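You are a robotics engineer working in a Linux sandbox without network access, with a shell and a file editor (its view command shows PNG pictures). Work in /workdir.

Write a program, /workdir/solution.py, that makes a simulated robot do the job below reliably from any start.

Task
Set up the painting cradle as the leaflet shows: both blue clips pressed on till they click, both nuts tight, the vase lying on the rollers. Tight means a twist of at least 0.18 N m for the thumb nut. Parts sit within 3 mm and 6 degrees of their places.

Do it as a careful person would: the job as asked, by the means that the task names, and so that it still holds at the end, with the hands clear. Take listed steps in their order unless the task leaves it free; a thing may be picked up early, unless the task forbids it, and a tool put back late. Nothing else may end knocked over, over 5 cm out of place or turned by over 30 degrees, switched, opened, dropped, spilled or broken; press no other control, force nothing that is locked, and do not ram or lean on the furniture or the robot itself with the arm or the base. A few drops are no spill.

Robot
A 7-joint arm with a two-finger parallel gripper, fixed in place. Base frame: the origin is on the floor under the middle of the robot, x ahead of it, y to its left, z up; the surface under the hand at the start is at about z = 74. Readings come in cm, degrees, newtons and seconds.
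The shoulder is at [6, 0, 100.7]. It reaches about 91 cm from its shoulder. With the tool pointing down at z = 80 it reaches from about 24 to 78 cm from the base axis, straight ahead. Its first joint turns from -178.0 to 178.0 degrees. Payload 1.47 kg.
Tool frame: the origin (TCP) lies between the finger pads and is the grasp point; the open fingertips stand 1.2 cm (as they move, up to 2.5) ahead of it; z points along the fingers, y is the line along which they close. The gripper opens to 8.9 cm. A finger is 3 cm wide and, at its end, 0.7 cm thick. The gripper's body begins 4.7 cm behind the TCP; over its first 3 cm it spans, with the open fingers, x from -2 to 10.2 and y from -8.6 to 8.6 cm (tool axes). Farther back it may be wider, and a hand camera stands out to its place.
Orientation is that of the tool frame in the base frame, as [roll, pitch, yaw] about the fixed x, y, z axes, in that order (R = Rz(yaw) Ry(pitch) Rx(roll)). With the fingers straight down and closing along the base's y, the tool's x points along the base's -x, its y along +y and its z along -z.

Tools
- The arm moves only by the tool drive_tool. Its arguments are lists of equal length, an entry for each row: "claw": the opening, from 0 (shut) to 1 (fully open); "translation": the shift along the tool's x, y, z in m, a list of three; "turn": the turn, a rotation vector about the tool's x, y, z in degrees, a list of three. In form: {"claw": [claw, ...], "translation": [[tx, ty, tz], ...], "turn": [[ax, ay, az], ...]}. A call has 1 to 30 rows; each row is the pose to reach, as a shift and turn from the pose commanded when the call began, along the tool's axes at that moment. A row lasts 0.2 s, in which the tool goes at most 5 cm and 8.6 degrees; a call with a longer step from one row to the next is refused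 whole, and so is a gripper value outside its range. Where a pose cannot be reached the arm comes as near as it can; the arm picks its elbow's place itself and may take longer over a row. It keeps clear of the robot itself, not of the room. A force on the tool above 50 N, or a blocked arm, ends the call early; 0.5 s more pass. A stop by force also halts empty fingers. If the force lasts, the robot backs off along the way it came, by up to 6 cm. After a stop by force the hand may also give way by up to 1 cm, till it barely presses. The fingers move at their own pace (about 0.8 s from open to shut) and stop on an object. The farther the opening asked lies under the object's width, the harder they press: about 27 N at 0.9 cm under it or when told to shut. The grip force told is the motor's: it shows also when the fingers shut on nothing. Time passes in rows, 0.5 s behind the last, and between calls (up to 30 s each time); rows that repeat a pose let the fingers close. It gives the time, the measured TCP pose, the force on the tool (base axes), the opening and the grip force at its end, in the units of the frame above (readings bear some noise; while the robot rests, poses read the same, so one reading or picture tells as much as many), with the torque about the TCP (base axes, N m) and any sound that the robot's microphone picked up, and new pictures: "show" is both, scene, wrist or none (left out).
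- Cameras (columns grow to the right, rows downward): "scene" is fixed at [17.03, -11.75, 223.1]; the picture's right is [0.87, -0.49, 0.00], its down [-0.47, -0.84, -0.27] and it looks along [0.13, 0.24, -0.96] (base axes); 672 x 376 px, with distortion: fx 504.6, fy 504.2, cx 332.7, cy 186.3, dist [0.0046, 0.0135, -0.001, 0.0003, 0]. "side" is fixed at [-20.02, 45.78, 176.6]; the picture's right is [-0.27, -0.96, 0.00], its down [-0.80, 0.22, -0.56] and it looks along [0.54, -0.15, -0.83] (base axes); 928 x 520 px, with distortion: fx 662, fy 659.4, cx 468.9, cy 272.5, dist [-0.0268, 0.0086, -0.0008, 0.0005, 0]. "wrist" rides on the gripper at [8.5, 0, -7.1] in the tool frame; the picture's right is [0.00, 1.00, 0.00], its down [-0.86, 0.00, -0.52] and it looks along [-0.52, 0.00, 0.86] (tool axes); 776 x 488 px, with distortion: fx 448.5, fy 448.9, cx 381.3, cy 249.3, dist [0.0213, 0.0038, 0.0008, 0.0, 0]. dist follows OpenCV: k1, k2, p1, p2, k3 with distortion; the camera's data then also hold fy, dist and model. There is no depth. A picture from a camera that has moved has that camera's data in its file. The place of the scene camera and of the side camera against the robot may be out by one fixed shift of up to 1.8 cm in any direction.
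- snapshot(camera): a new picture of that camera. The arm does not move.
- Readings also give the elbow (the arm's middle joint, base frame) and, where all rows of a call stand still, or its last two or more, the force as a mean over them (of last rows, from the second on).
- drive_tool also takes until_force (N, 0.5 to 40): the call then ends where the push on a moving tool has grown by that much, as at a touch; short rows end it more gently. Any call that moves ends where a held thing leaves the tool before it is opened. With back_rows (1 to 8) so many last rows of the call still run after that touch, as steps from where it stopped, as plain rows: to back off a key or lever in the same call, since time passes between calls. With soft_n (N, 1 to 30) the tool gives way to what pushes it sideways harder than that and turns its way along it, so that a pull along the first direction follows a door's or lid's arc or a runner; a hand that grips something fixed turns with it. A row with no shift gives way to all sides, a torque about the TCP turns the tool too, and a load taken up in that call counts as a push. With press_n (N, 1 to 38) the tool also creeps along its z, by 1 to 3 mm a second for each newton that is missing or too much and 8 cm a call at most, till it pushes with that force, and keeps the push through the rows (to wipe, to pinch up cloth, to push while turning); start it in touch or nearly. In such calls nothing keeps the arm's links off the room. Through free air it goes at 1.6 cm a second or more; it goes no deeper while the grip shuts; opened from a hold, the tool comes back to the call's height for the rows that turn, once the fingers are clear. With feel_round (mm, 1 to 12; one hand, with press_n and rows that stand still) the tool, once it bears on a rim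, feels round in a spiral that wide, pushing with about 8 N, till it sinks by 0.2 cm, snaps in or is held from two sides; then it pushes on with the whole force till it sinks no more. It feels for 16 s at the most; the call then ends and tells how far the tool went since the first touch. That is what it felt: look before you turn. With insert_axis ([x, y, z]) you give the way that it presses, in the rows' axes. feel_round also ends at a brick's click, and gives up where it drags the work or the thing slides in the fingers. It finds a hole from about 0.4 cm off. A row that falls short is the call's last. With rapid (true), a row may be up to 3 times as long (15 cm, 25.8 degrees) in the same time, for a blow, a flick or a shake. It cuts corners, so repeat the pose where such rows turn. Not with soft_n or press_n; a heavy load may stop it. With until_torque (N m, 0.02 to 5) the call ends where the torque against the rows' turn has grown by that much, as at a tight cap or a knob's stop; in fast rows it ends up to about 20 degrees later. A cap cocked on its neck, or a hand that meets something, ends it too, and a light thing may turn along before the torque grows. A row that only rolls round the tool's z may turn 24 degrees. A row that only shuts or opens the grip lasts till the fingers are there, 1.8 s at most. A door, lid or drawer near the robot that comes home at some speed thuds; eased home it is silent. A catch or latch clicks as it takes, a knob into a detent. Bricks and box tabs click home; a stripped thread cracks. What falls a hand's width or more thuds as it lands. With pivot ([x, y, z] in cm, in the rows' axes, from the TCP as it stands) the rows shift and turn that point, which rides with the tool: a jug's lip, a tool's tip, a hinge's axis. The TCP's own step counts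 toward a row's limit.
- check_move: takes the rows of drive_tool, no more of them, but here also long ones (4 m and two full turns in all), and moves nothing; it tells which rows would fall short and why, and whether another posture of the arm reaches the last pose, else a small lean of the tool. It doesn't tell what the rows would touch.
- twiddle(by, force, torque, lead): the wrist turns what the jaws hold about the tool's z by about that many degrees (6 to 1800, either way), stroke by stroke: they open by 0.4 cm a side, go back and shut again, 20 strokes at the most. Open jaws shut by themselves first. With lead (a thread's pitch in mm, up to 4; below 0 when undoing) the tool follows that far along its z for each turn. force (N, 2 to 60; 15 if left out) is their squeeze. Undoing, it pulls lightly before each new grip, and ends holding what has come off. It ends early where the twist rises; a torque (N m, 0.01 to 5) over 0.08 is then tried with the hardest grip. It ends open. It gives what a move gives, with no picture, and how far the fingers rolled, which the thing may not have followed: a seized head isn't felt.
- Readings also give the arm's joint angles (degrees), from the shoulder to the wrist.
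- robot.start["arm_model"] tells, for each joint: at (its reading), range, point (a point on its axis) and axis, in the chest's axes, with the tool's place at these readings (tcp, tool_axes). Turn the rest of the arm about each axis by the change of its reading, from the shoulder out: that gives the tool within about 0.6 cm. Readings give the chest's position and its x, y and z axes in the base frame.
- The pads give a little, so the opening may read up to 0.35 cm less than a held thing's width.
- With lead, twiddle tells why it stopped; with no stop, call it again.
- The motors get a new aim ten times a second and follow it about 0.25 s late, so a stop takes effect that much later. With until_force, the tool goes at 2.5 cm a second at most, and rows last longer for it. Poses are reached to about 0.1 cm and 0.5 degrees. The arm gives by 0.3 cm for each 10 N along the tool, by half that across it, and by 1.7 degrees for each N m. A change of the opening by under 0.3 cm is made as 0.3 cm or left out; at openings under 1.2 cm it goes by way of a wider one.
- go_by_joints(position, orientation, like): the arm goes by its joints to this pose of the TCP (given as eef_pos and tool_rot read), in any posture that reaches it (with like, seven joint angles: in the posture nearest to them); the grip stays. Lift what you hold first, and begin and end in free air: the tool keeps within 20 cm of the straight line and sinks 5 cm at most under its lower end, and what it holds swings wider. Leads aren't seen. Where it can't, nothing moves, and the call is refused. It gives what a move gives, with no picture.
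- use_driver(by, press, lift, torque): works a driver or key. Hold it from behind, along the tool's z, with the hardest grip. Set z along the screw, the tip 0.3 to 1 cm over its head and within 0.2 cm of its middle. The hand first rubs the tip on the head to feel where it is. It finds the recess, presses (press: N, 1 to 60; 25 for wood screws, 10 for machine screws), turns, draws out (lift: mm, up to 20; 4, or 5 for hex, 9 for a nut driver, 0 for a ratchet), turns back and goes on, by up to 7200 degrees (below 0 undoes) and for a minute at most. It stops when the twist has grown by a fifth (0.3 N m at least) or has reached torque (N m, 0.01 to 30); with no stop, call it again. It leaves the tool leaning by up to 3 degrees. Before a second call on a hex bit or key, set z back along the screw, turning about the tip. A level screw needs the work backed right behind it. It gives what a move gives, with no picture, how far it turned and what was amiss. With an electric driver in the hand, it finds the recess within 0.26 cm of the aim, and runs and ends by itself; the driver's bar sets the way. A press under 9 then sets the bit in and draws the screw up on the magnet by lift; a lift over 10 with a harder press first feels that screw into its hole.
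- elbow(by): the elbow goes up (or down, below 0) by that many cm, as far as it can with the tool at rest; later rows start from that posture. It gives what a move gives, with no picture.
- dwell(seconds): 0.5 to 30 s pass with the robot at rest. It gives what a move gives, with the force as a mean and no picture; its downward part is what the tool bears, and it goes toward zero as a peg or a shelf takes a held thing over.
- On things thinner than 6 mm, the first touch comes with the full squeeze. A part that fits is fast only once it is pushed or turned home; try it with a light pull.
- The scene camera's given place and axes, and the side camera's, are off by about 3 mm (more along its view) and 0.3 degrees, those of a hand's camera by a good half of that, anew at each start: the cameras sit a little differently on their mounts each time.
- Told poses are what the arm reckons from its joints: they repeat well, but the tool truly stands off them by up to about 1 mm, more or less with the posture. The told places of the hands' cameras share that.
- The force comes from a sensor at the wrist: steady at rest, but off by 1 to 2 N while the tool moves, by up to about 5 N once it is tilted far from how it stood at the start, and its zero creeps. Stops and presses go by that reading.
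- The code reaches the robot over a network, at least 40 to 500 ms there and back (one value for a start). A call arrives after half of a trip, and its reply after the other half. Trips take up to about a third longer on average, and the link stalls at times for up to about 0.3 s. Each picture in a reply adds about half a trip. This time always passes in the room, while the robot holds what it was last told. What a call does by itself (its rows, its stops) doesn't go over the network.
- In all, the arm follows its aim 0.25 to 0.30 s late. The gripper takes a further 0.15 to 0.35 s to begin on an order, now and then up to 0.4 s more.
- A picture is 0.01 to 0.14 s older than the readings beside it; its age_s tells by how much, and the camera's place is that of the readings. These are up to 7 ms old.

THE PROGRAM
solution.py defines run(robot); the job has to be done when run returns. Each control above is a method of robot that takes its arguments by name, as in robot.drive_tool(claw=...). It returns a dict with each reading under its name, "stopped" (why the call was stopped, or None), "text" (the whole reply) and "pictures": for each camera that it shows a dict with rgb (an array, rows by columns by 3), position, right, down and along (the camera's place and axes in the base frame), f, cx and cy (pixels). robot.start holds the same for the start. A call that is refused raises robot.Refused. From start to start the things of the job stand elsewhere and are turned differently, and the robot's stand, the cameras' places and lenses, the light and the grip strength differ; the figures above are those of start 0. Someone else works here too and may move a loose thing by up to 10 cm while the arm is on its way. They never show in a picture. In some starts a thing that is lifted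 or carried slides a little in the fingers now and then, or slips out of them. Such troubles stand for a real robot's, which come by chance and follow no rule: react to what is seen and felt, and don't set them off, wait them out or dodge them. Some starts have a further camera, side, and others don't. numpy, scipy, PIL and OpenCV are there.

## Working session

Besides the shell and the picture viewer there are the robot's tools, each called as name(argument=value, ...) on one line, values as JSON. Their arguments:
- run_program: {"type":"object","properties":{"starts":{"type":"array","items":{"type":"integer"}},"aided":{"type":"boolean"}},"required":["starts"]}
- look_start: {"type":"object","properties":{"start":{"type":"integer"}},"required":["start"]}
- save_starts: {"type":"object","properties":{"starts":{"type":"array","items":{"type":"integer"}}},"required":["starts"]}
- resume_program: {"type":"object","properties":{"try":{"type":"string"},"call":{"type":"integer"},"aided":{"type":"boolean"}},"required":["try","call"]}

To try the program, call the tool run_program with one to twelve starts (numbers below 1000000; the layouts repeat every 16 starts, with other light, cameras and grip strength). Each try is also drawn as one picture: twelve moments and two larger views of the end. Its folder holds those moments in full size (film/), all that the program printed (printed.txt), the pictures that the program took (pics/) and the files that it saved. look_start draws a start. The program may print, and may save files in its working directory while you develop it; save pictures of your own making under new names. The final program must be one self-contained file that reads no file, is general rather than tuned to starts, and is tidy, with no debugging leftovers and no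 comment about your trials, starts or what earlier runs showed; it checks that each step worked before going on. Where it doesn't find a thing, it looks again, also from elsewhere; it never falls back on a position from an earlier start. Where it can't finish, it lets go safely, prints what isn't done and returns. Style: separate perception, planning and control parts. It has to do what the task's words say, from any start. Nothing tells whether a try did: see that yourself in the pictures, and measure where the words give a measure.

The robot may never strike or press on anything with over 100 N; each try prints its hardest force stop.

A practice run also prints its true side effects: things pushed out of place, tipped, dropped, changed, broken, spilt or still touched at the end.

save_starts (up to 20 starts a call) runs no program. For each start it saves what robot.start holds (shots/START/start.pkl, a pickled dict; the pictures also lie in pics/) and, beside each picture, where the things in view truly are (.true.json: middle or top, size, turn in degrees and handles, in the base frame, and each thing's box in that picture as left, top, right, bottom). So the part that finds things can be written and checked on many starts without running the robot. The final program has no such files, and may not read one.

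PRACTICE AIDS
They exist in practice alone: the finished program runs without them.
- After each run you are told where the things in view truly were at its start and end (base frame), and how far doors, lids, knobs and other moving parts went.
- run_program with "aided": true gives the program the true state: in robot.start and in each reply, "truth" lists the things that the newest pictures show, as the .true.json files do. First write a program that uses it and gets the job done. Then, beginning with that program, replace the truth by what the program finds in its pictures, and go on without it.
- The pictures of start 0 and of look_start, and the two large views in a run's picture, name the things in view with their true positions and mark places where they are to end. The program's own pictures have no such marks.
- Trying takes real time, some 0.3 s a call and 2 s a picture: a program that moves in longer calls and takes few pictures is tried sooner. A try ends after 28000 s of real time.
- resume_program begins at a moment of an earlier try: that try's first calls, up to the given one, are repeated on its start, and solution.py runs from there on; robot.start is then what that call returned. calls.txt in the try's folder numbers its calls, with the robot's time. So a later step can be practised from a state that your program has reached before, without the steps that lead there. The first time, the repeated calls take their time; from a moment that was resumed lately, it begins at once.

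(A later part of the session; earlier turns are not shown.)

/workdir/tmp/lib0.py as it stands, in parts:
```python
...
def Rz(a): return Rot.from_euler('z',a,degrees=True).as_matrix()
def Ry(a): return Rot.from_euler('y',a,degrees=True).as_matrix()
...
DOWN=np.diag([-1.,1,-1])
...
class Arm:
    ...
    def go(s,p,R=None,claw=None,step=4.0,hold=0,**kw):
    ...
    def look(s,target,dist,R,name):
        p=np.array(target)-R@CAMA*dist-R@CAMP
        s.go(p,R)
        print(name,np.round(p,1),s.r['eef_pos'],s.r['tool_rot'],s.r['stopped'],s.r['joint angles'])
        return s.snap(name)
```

View /workdir/tmp/a.png

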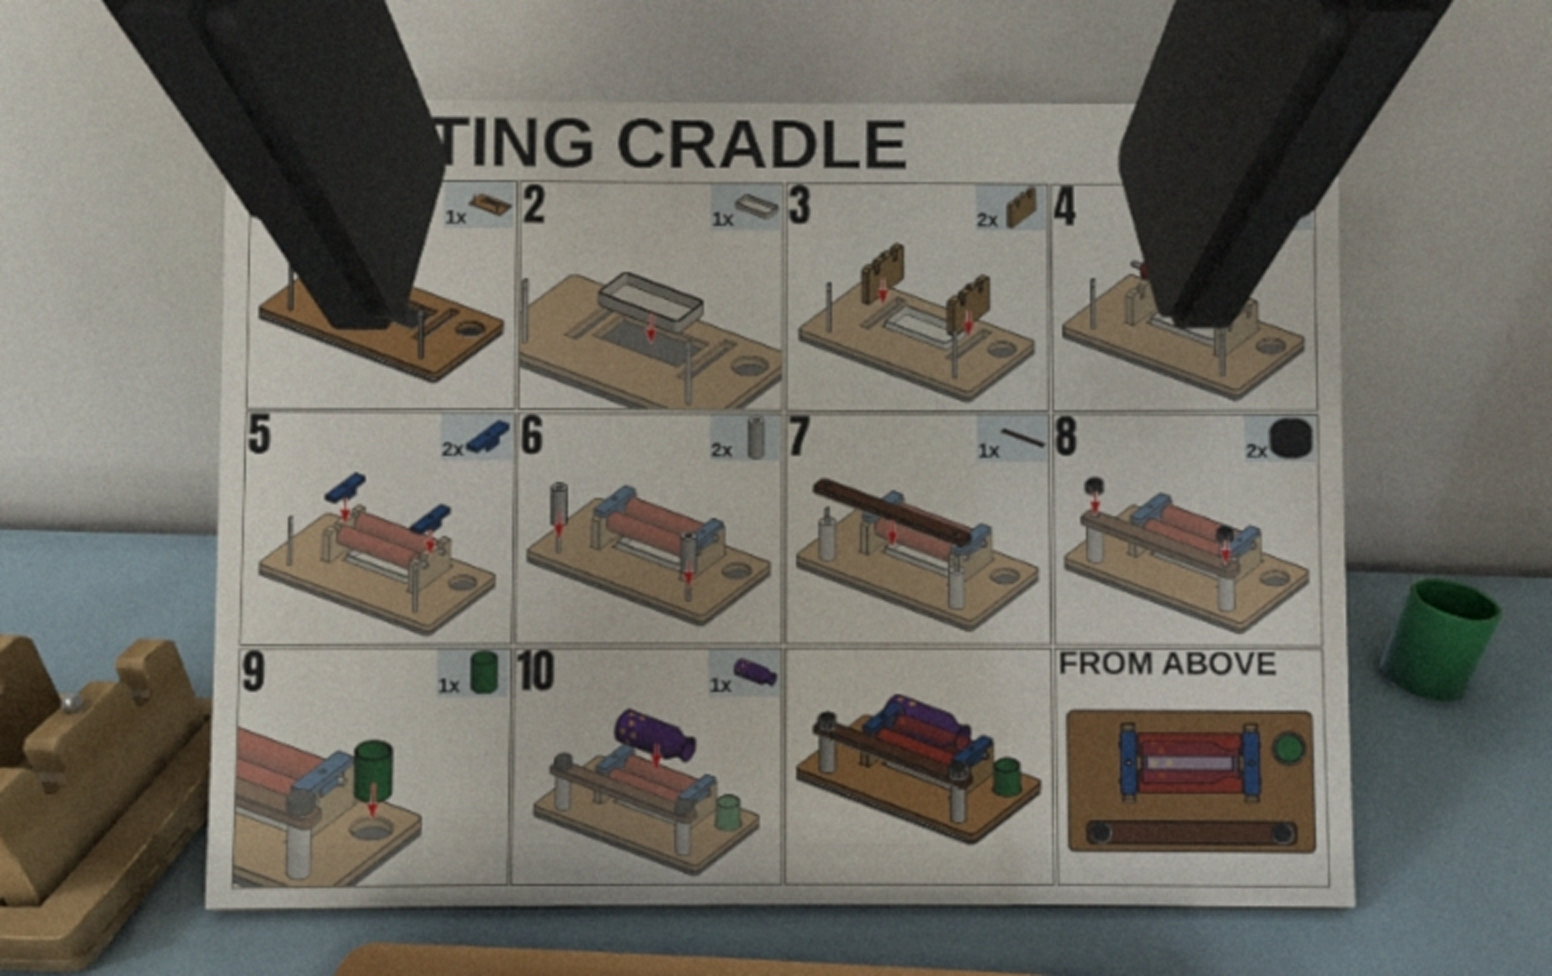

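View /workdir/tmp/l0.png

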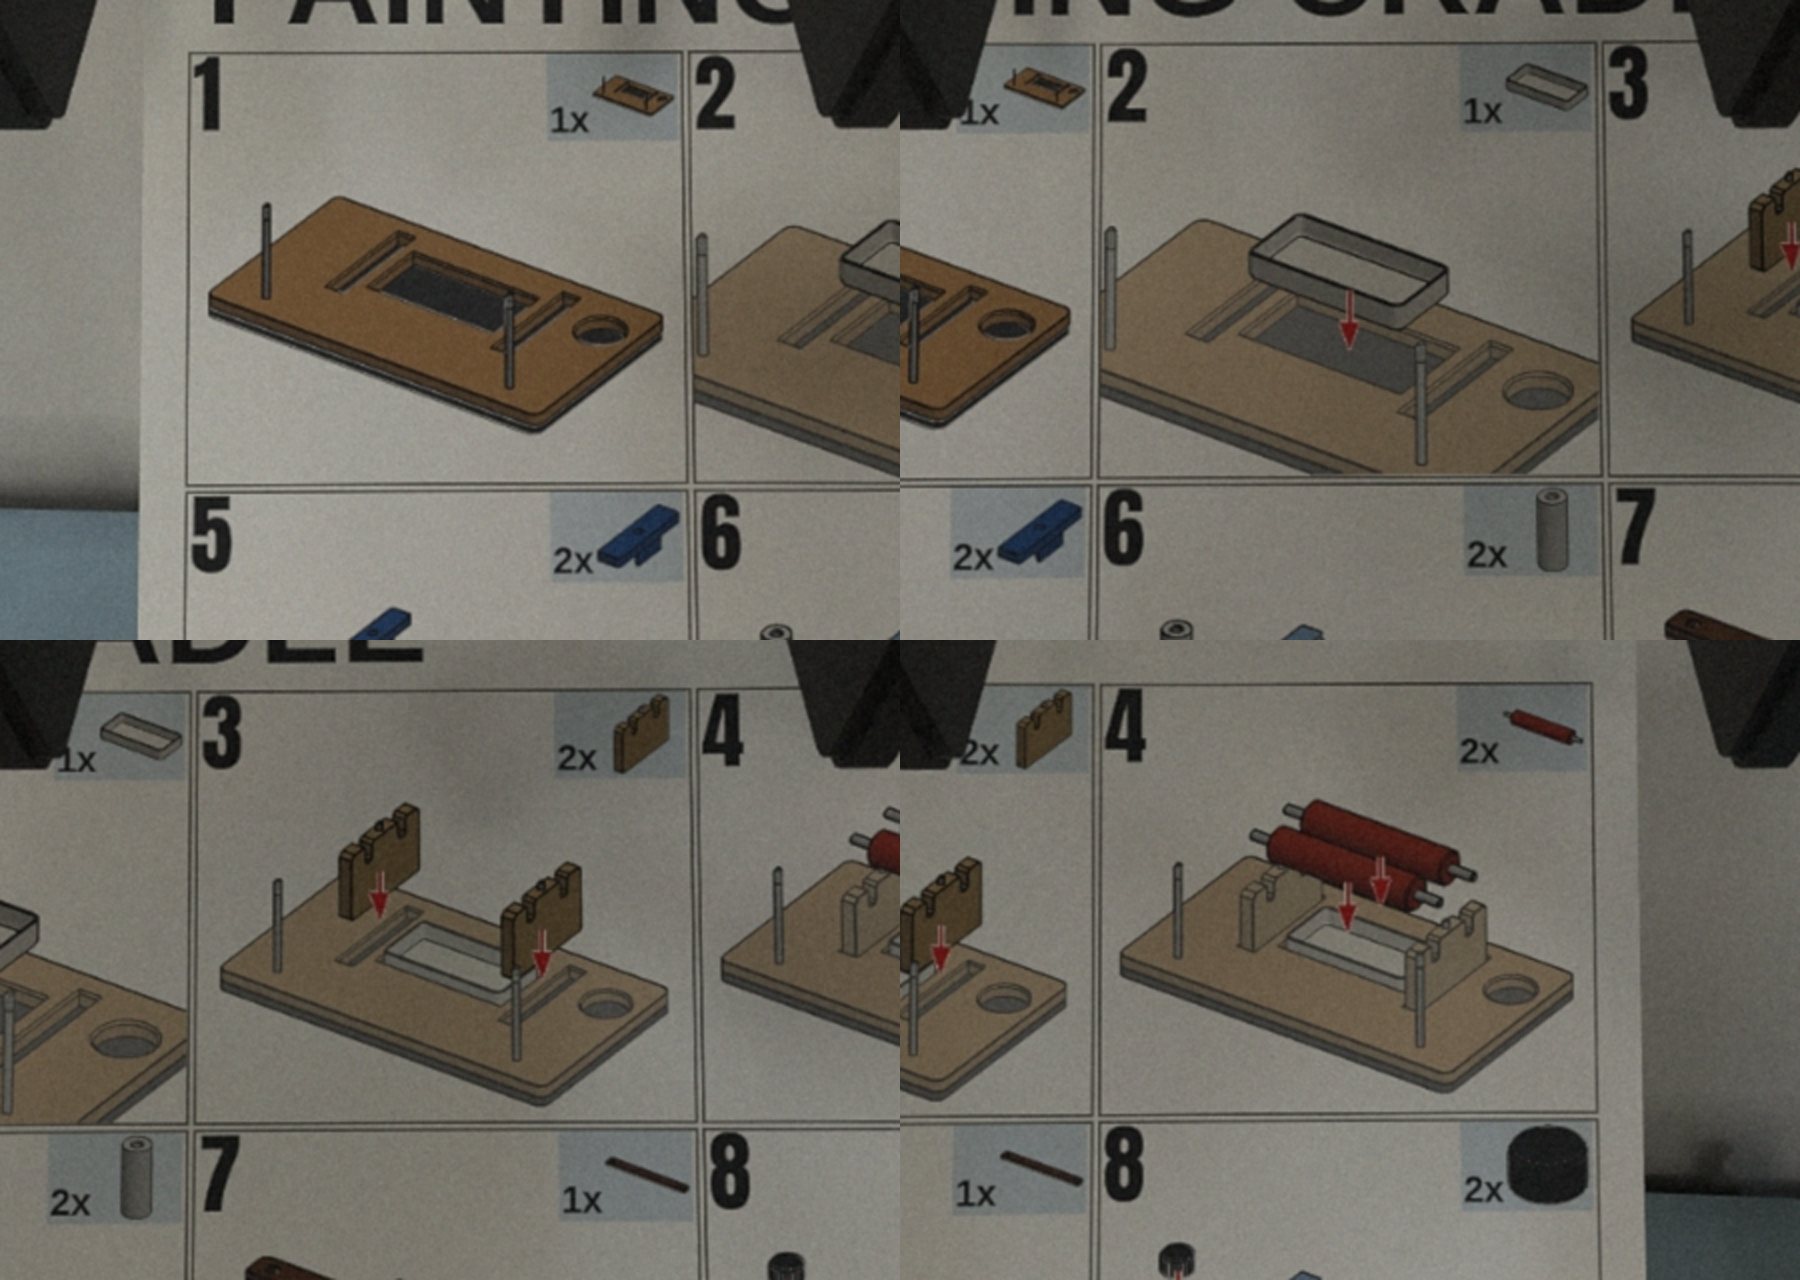

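View /workdir/tmp/l1.png

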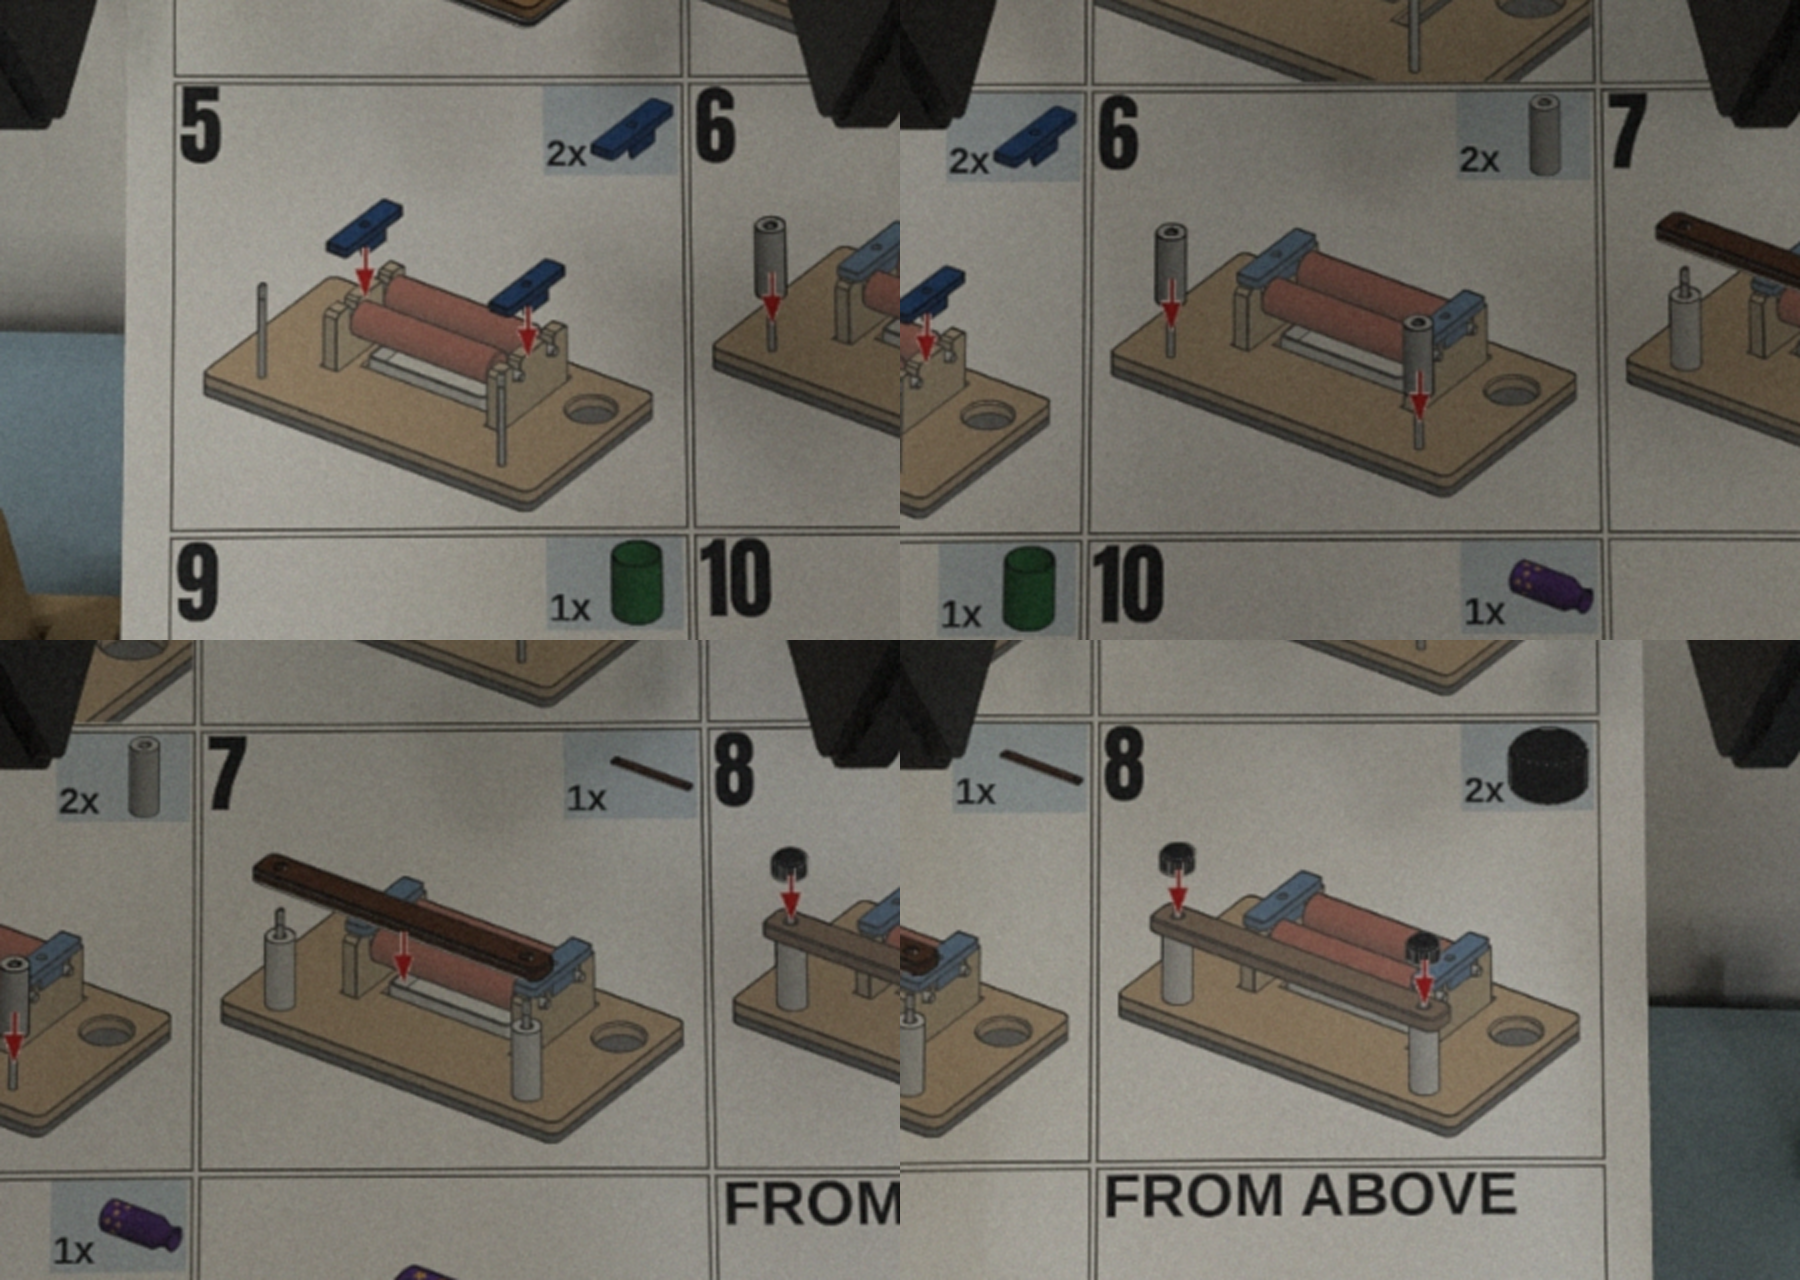

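View /workdir/tmp/l2.png

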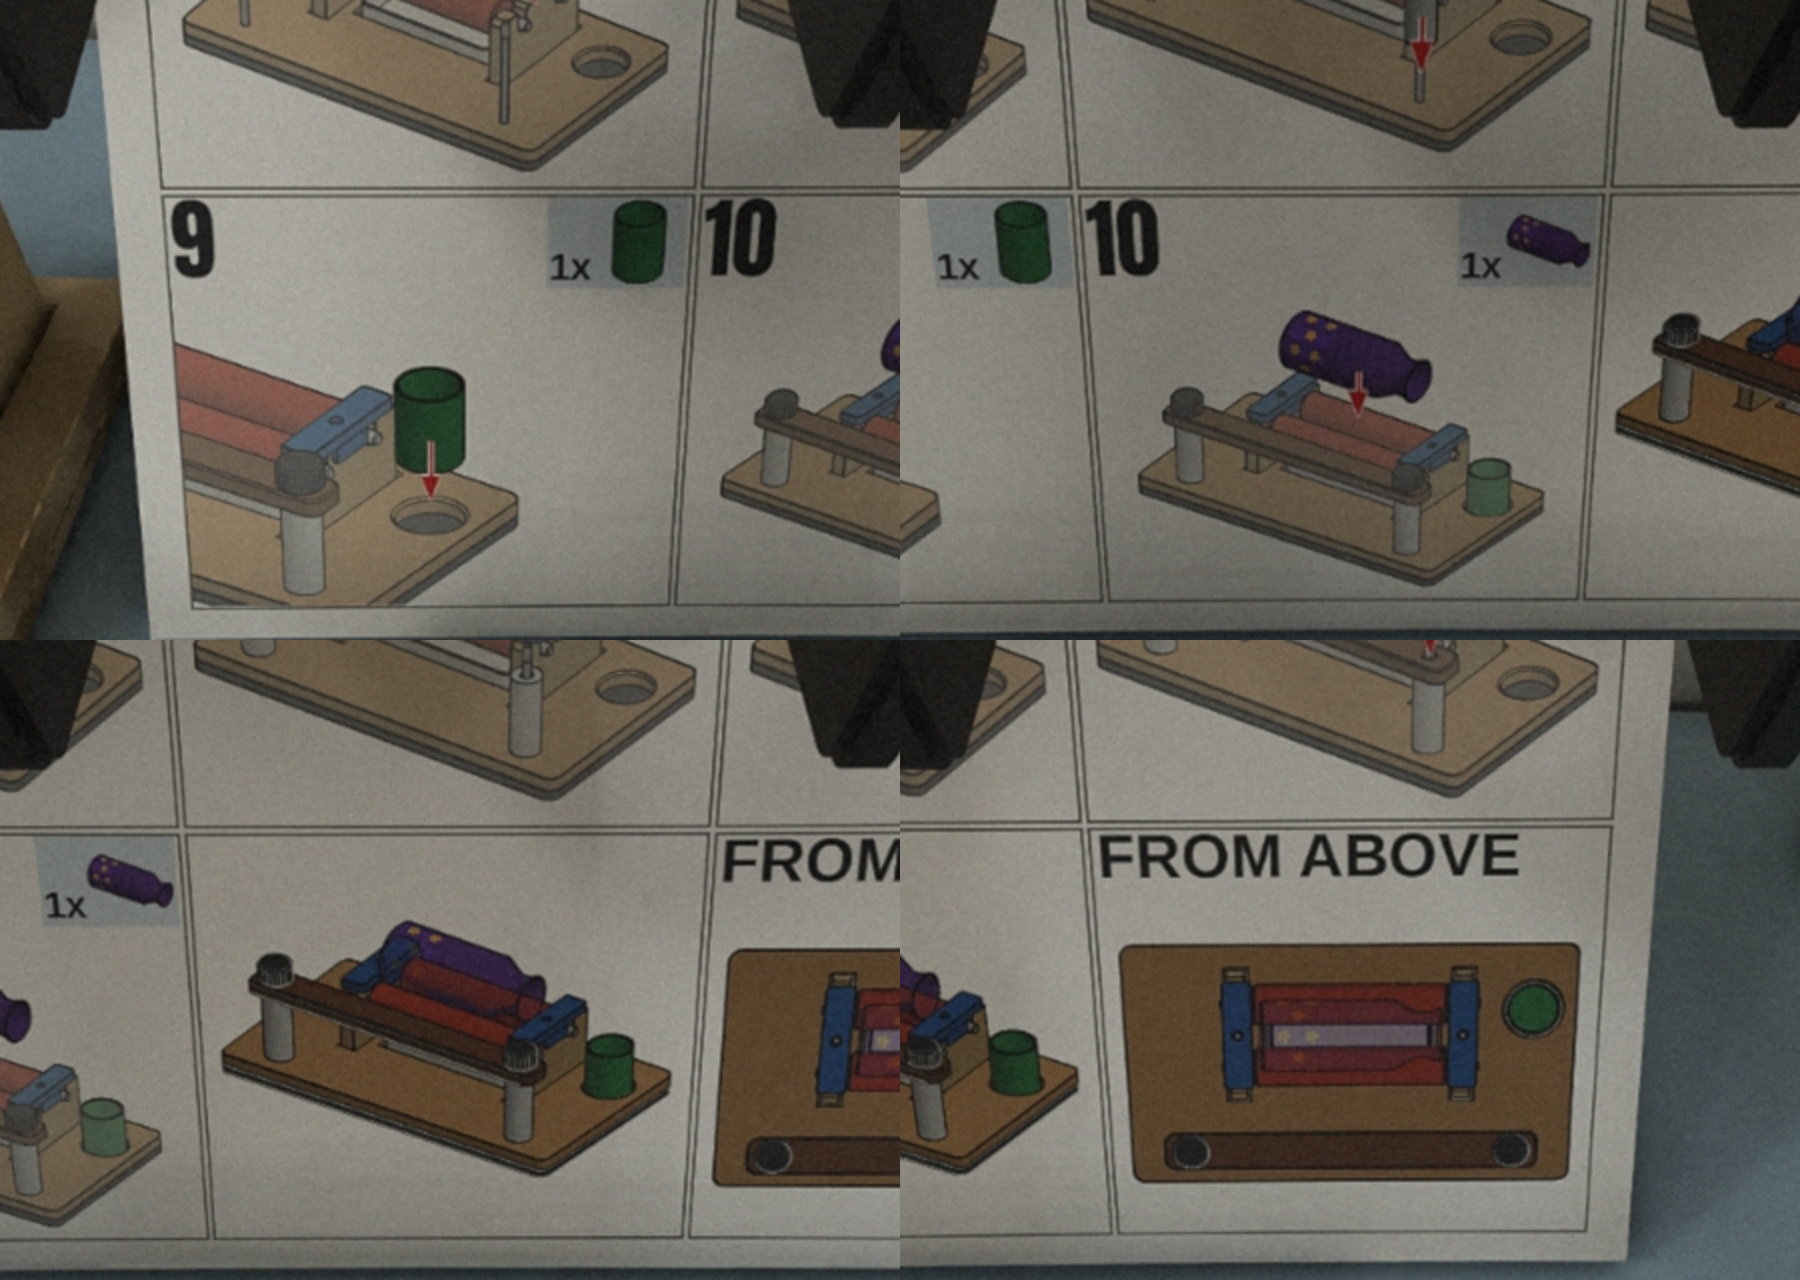

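```bash
cd /workdir; cat tmp/lib0.py > solution.py; cat >> solution.py <<'E'
def run(robot):
    a=Arm(robot)
    V=Ry(-31.1).T@DOWN   # camera straight down
    print(V@CAMA)
    a.go([43,3,112],V)
    a.look([47,2,75],36,V,'base_top')
    a.look([47,9,75],22,V,'base_l')
    a.look([47,-5,75],22,V,'base_r')
    a.look([47,2,76],30,DOWN,'base_obl')
    a.look([41.5,-9,82],17,Ry(-15)@DOWN,'stud')
    a.go(a.p+[0,0,10])
    a.look([35.7,-23.9,75],22,V,'pan_top')
    a.look([32.7,-37.1,75],17,V,'nut_top')
    a.look([35.7,-23.9,75],20,Rz(-20)@DOWN,'pan_obl')
    a.go(a.p+[0,0,10])
    a.look([51.9,-22.3,80],24,Rz(-20)@Ry(-20)@DOWN,'vase_obl')
    a.go(a.p+[0,0,10])
    a.look([51.9,-22.3,80],26,V,'vase_top')
    a.look([56,-37.6,78],19,V,'pillar_top')
    a.look([56,-37.6,78],18,Rz(-20)@DOWN,'pillar_obl')
    a.look([46.4,-34.7,75],16,Rz(-30)@DOWN,'nut_obl')
    a.go(a.p+[0,0,18])
    a.look([32.8,3.8,75],28,V,'rest_top')
    a.look([30.8,22.4,75],18,V,'clip_top')
    a.look([30.8,22.4,75],16,Rz(14)@Ry(-10)@DOWN,'clip_obl')
    a.go(a.p+[0,0,8])
    a.look([48,30.9,76],24,V,'roller_top')
    a.look([61,32,80],20,V,'cheek_top')
    a.look([61,32,79],20,Rz(10)@Ry(-10)@DOWN,'cheek_obl')
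    a.look([61,29,79],18,Rz(80)@Ry(-15)@DOWN,'cheek_side')
    a.go(a.p+[0,0,8])
    a.look([63,44.5,75],19,Rz(80)@Ry(0)@DOWN,'clip_end')
    a.look([50.6,50,75],24,Rz(60)@V,'roller2_top')
E
```

```text
(no output)
```

run_program(starts=[7], aided=true)

```text
start 7: the program ran to its end; ended at 50 s after 51 calls; force stops 0; side effects: none; picture: runs/004_start7/film.png
truly, at the start (base frame, cm): cradle base middle [47.0, 2.0, 79.0], turned -90.0 degrees; drip pan middle [35.7, -23.9, 74.9], turned -8.0 degrees; slotted cheek middle [61.0, 35.0, 78.0], turned -90.0 degrees; rubber roller middle [50.6, 50.0, 75.4], turned -20.0 degrees; rest pillar middle [27.6, -7.9, 76.9], turned 134.0 degrees; slotted cheek middle [61.0, 29.0, 78.0], turned -90.0 degrees; rubber roller middle [48.0, 30.9, 76.2], turned -109.0 degrees; rest pillar middle [56.0, -37.6, 76.9], turned -28.0 degrees; hand rest middle [32.8, 3.8, 74.6], turned -89.0 degrees; brush cup middle [73.7, -28.5, 76.4], turned 8.0 degrees; half painted vase middle [51.9, -22.3, 80.0], turned -5.0 degrees; keeper clip middle [30.8, 22.4, 74.9], turned 14.0 degrees; thumb nut middle [46.4, -34.7, 74.9], turned 12.0 degrees; keeper clip middle [63.0, 44.5, 74.9], turned -10.0 degrees; thumb nut middle [32.7, -37.1, 74.9], turned -161.0 degrees; leaflet middle [68.3, 3.2, 87.3], turned -87.0 degrees
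truly, at the end (base frame, cm): cradle base middle [47.0, 2.0, 79.0], turned -90.0 degrees; drip pan middle [35.7, -23.9, 74.9], turned -8.0 degrees; slotted cheek middle [61.0, 35.0, 78.0], turned -90.0 degrees; rubber roller middle [50.6, 50.0, 75.4], turned -20.0 degrees; rest pillar middle [27.6, -7.9, 76.9], turned 134.0 degrees; slotted cheek middle [61.0, 29.0, 78.0], turned -90.0 degrees; rubber roller middle [48.0, 30.9, 76.2], turned -109.0 degrees; rest pillar middle [56.0, -37.6, 76.9], turned -28.0 degrees; hand rest middle [32.8, 3.8, 74.6], turned -89.0 degrees; brush cup middle [73.7, -28.5, 76.4], turned 8.0 degrees; half painted vase middle [51.9, -22.3, 80.0], turned -5.0 degrees; keeper clip middle [30.8, 22.4, 74.9], turned 14.0 degrees; thumb nut middle [46.4, -34.7, 74.9], turned 12.0 degrees; keeper clip middle [63.0, 44.5, 74.9], turned -10.0 degrees; thumb nut middle [32.7, -37.1, 74.9], turned -161.0 degrees; cheek holder middle [61.0, 32.0, 75.0], turned -90.0 degrees
50.68, -4.98, 86.58] [179.7, -30.9, -179.8] None [126.2, -49.5, -113.2, 93.7, -35.9, 98.5, -157.9]
base_obl [40.   2.  94.6] [39.95, 2.01, 94.56] [-179.9, 0.3, 179.9] None [68.6, -45.8, -55.0, 141.5, -38.1, 72.9, -143.4]
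stud [39.3 -9.  89.1] [39.29, -9.0, 89.06] [-180.0, 14.4, -179.8] None [47.4, -59.9, -64.0, 155.8, -61.5, 59.4, -152.7]
pan_top [ 39.3 -23.9  86.5] [39.36, -23.88, 86.47] [179.9, -31.2, 179.8] None [90.8, -48.9, -102.3, 107.8, -48.1, 100.3, -173.3]
nut_top [ 36.3 -37.1  81.5] [36.91, -34.56, 82.41] [179.8, -30.8, -179.9] None [86.1, -93.3, -77.6, 97.9, -88.9, 133.4, -175.2]
pan_obl [ 34.  -23.3  85. ] [33.92, -23.29, 85.1] [-179.7, 0.1, 160.0] None [55.5, -98.3, -71.8, 140.6, -81.4, 108.0, -143.9]
vase_obl [ 44.1 -19.5  91.3] [44.12, -19.48, 91.21] [179.9, 19.5, 159.9] None [66.1, -96.7, -66.6, 141.7, -90.0, 96.2, -134.3]
vase_top [ 55.5 -22.3  95.5] [55.41, -22.49, 95.44] [-179.5, -31.2, 179.8] None [133.9, -77.5, -73.1, 47.7, -89.9, 142.0, -175.6]
pillar_top [ 59.6 -37.6  86.5] [55.46, -22.37, 95.46] [-179.5, -31.2, 179.8] None [134.1, -77.4, -73.1, 47.6, -89.9, 142.0, -175.6]
pillar_obl [ 55.2 -37.3  86.3] [55.2, -37.23, 86.19] [179.9, 0.0, 159.7] None [98.9, -95.2, -68.3, 81.8, -98.7, 110.5, -161.6]
nut_obl [ 46.6 -34.8  81.6] [46.63, -34.9, 81.68] [179.9, 0.0, 150.0] None [79.0, -97.8, -76.5, 105.9, -93.8, 105.0, -146.6]
rest_top [36.4  3.8 92.5] [36.36, 3.82, 92.45] [-179.7, -31.2, 179.8] None [110.6, -82.6, -71.4, 120.4, -45.6, 118.6, -115.9]
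clip_top [34.4 22.4 82.5] [34.37, 22.44, 82.58] [-179.9, -31.2, -179.9] None [135.9, -85.2, -86.7, 120.8, -53.7, 97.3, -101.2]
clip_obl [29.9 22.2 81.5] [29.96, 22.21, 81.56] [179.9, 10.3, -166.2] None [122.6, -80.9, -78.8, 157.2, -86.4, 85.2, -92.9]
roller_top [51.6 30.9 89.5] [51.71, 30.91, 89.67] [-179.9, -30.8, 179.9] None [172.6, -77.0, -89.8, 60.4, -52.0, 113.7, -119.1]
cheek_top [64.6 32.  89.5] [52.72, 30.93, 89.63] [-179.9, -30.9, 179.9] None [175.2, -75.0, -94.2, 55.8, -49.5, 113.4, -122.4]
cheek_obl [57.5 31.4 88.5] [57.48, 31.46, 88.55] [-179.9, 10.0, -169.9] None [155.3, -67.5, -91.8, 96.6, -76.6, 81.1, -118.3]
cheek_side [60.5 26.1 86.8] [59.74, 27.49, 87.25] [179.2, 13.8, -119.3] None [145.8, -85.3, -81.3, 98.8, -84.2, 84.0, -175.4]
clip_end [62.8 43.2 84.2] [59.76, 27.63, 95.14] [179.2, 13.8, -119.3] None [152.5, -90.7, -64.7, 93.0, -89.7, 101.5, -175.4]
roller2_top [52.4 53.1 88.5] [57.06, 36.68, 92.8] [179.7, -2.2, -119.4] None [175.3, -68.8, -91.0, 68.9, -69.3, 98.7, -175.3]
```

```bash
cd /workdir; cat > tmp/sh.py <<'E'
import pickle, numpy as np, cv2, sys
def L(run,n): return pickle.load(open(f'runs/{run}/{n}.pkl','rb'))['pictures']['wrist']['rgb'][:,:,::-1]
run=sys.argv[1]; out=sys.argv[2]
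ims=[]
for n in sys.argv[3:]:
    im=L(run,n).astype(float)
    im=np.clip(255*(im/200)**0.8,0,255).astype(np.uint8)
    cv2.putText(im,n,(5,20),0,0.6,(0,255,255),1)
    ims.append(im)
if len(ims)%2: ims.append(ims[0]*0)
cv2.imwrite(out,np.vstack([np.hstack(ims[i:i+2]) for i in range(0,len(ims),2)]))
E
python3 tmp/sh.py 004_start7 tmp/a.png base_top base_l base_r stud pan_top pan_obl; python3 tmp/sh.py 004_start7 tmp/b.png vase_obl vase_top pillar_obl nut_obl rest_top clip_top; python3 tmp/sh.py 004_start7 tmp/c.png clip_obl roller_top cheek_obl cheek_side clip_end roller2_top
```

```text
(no output)
```

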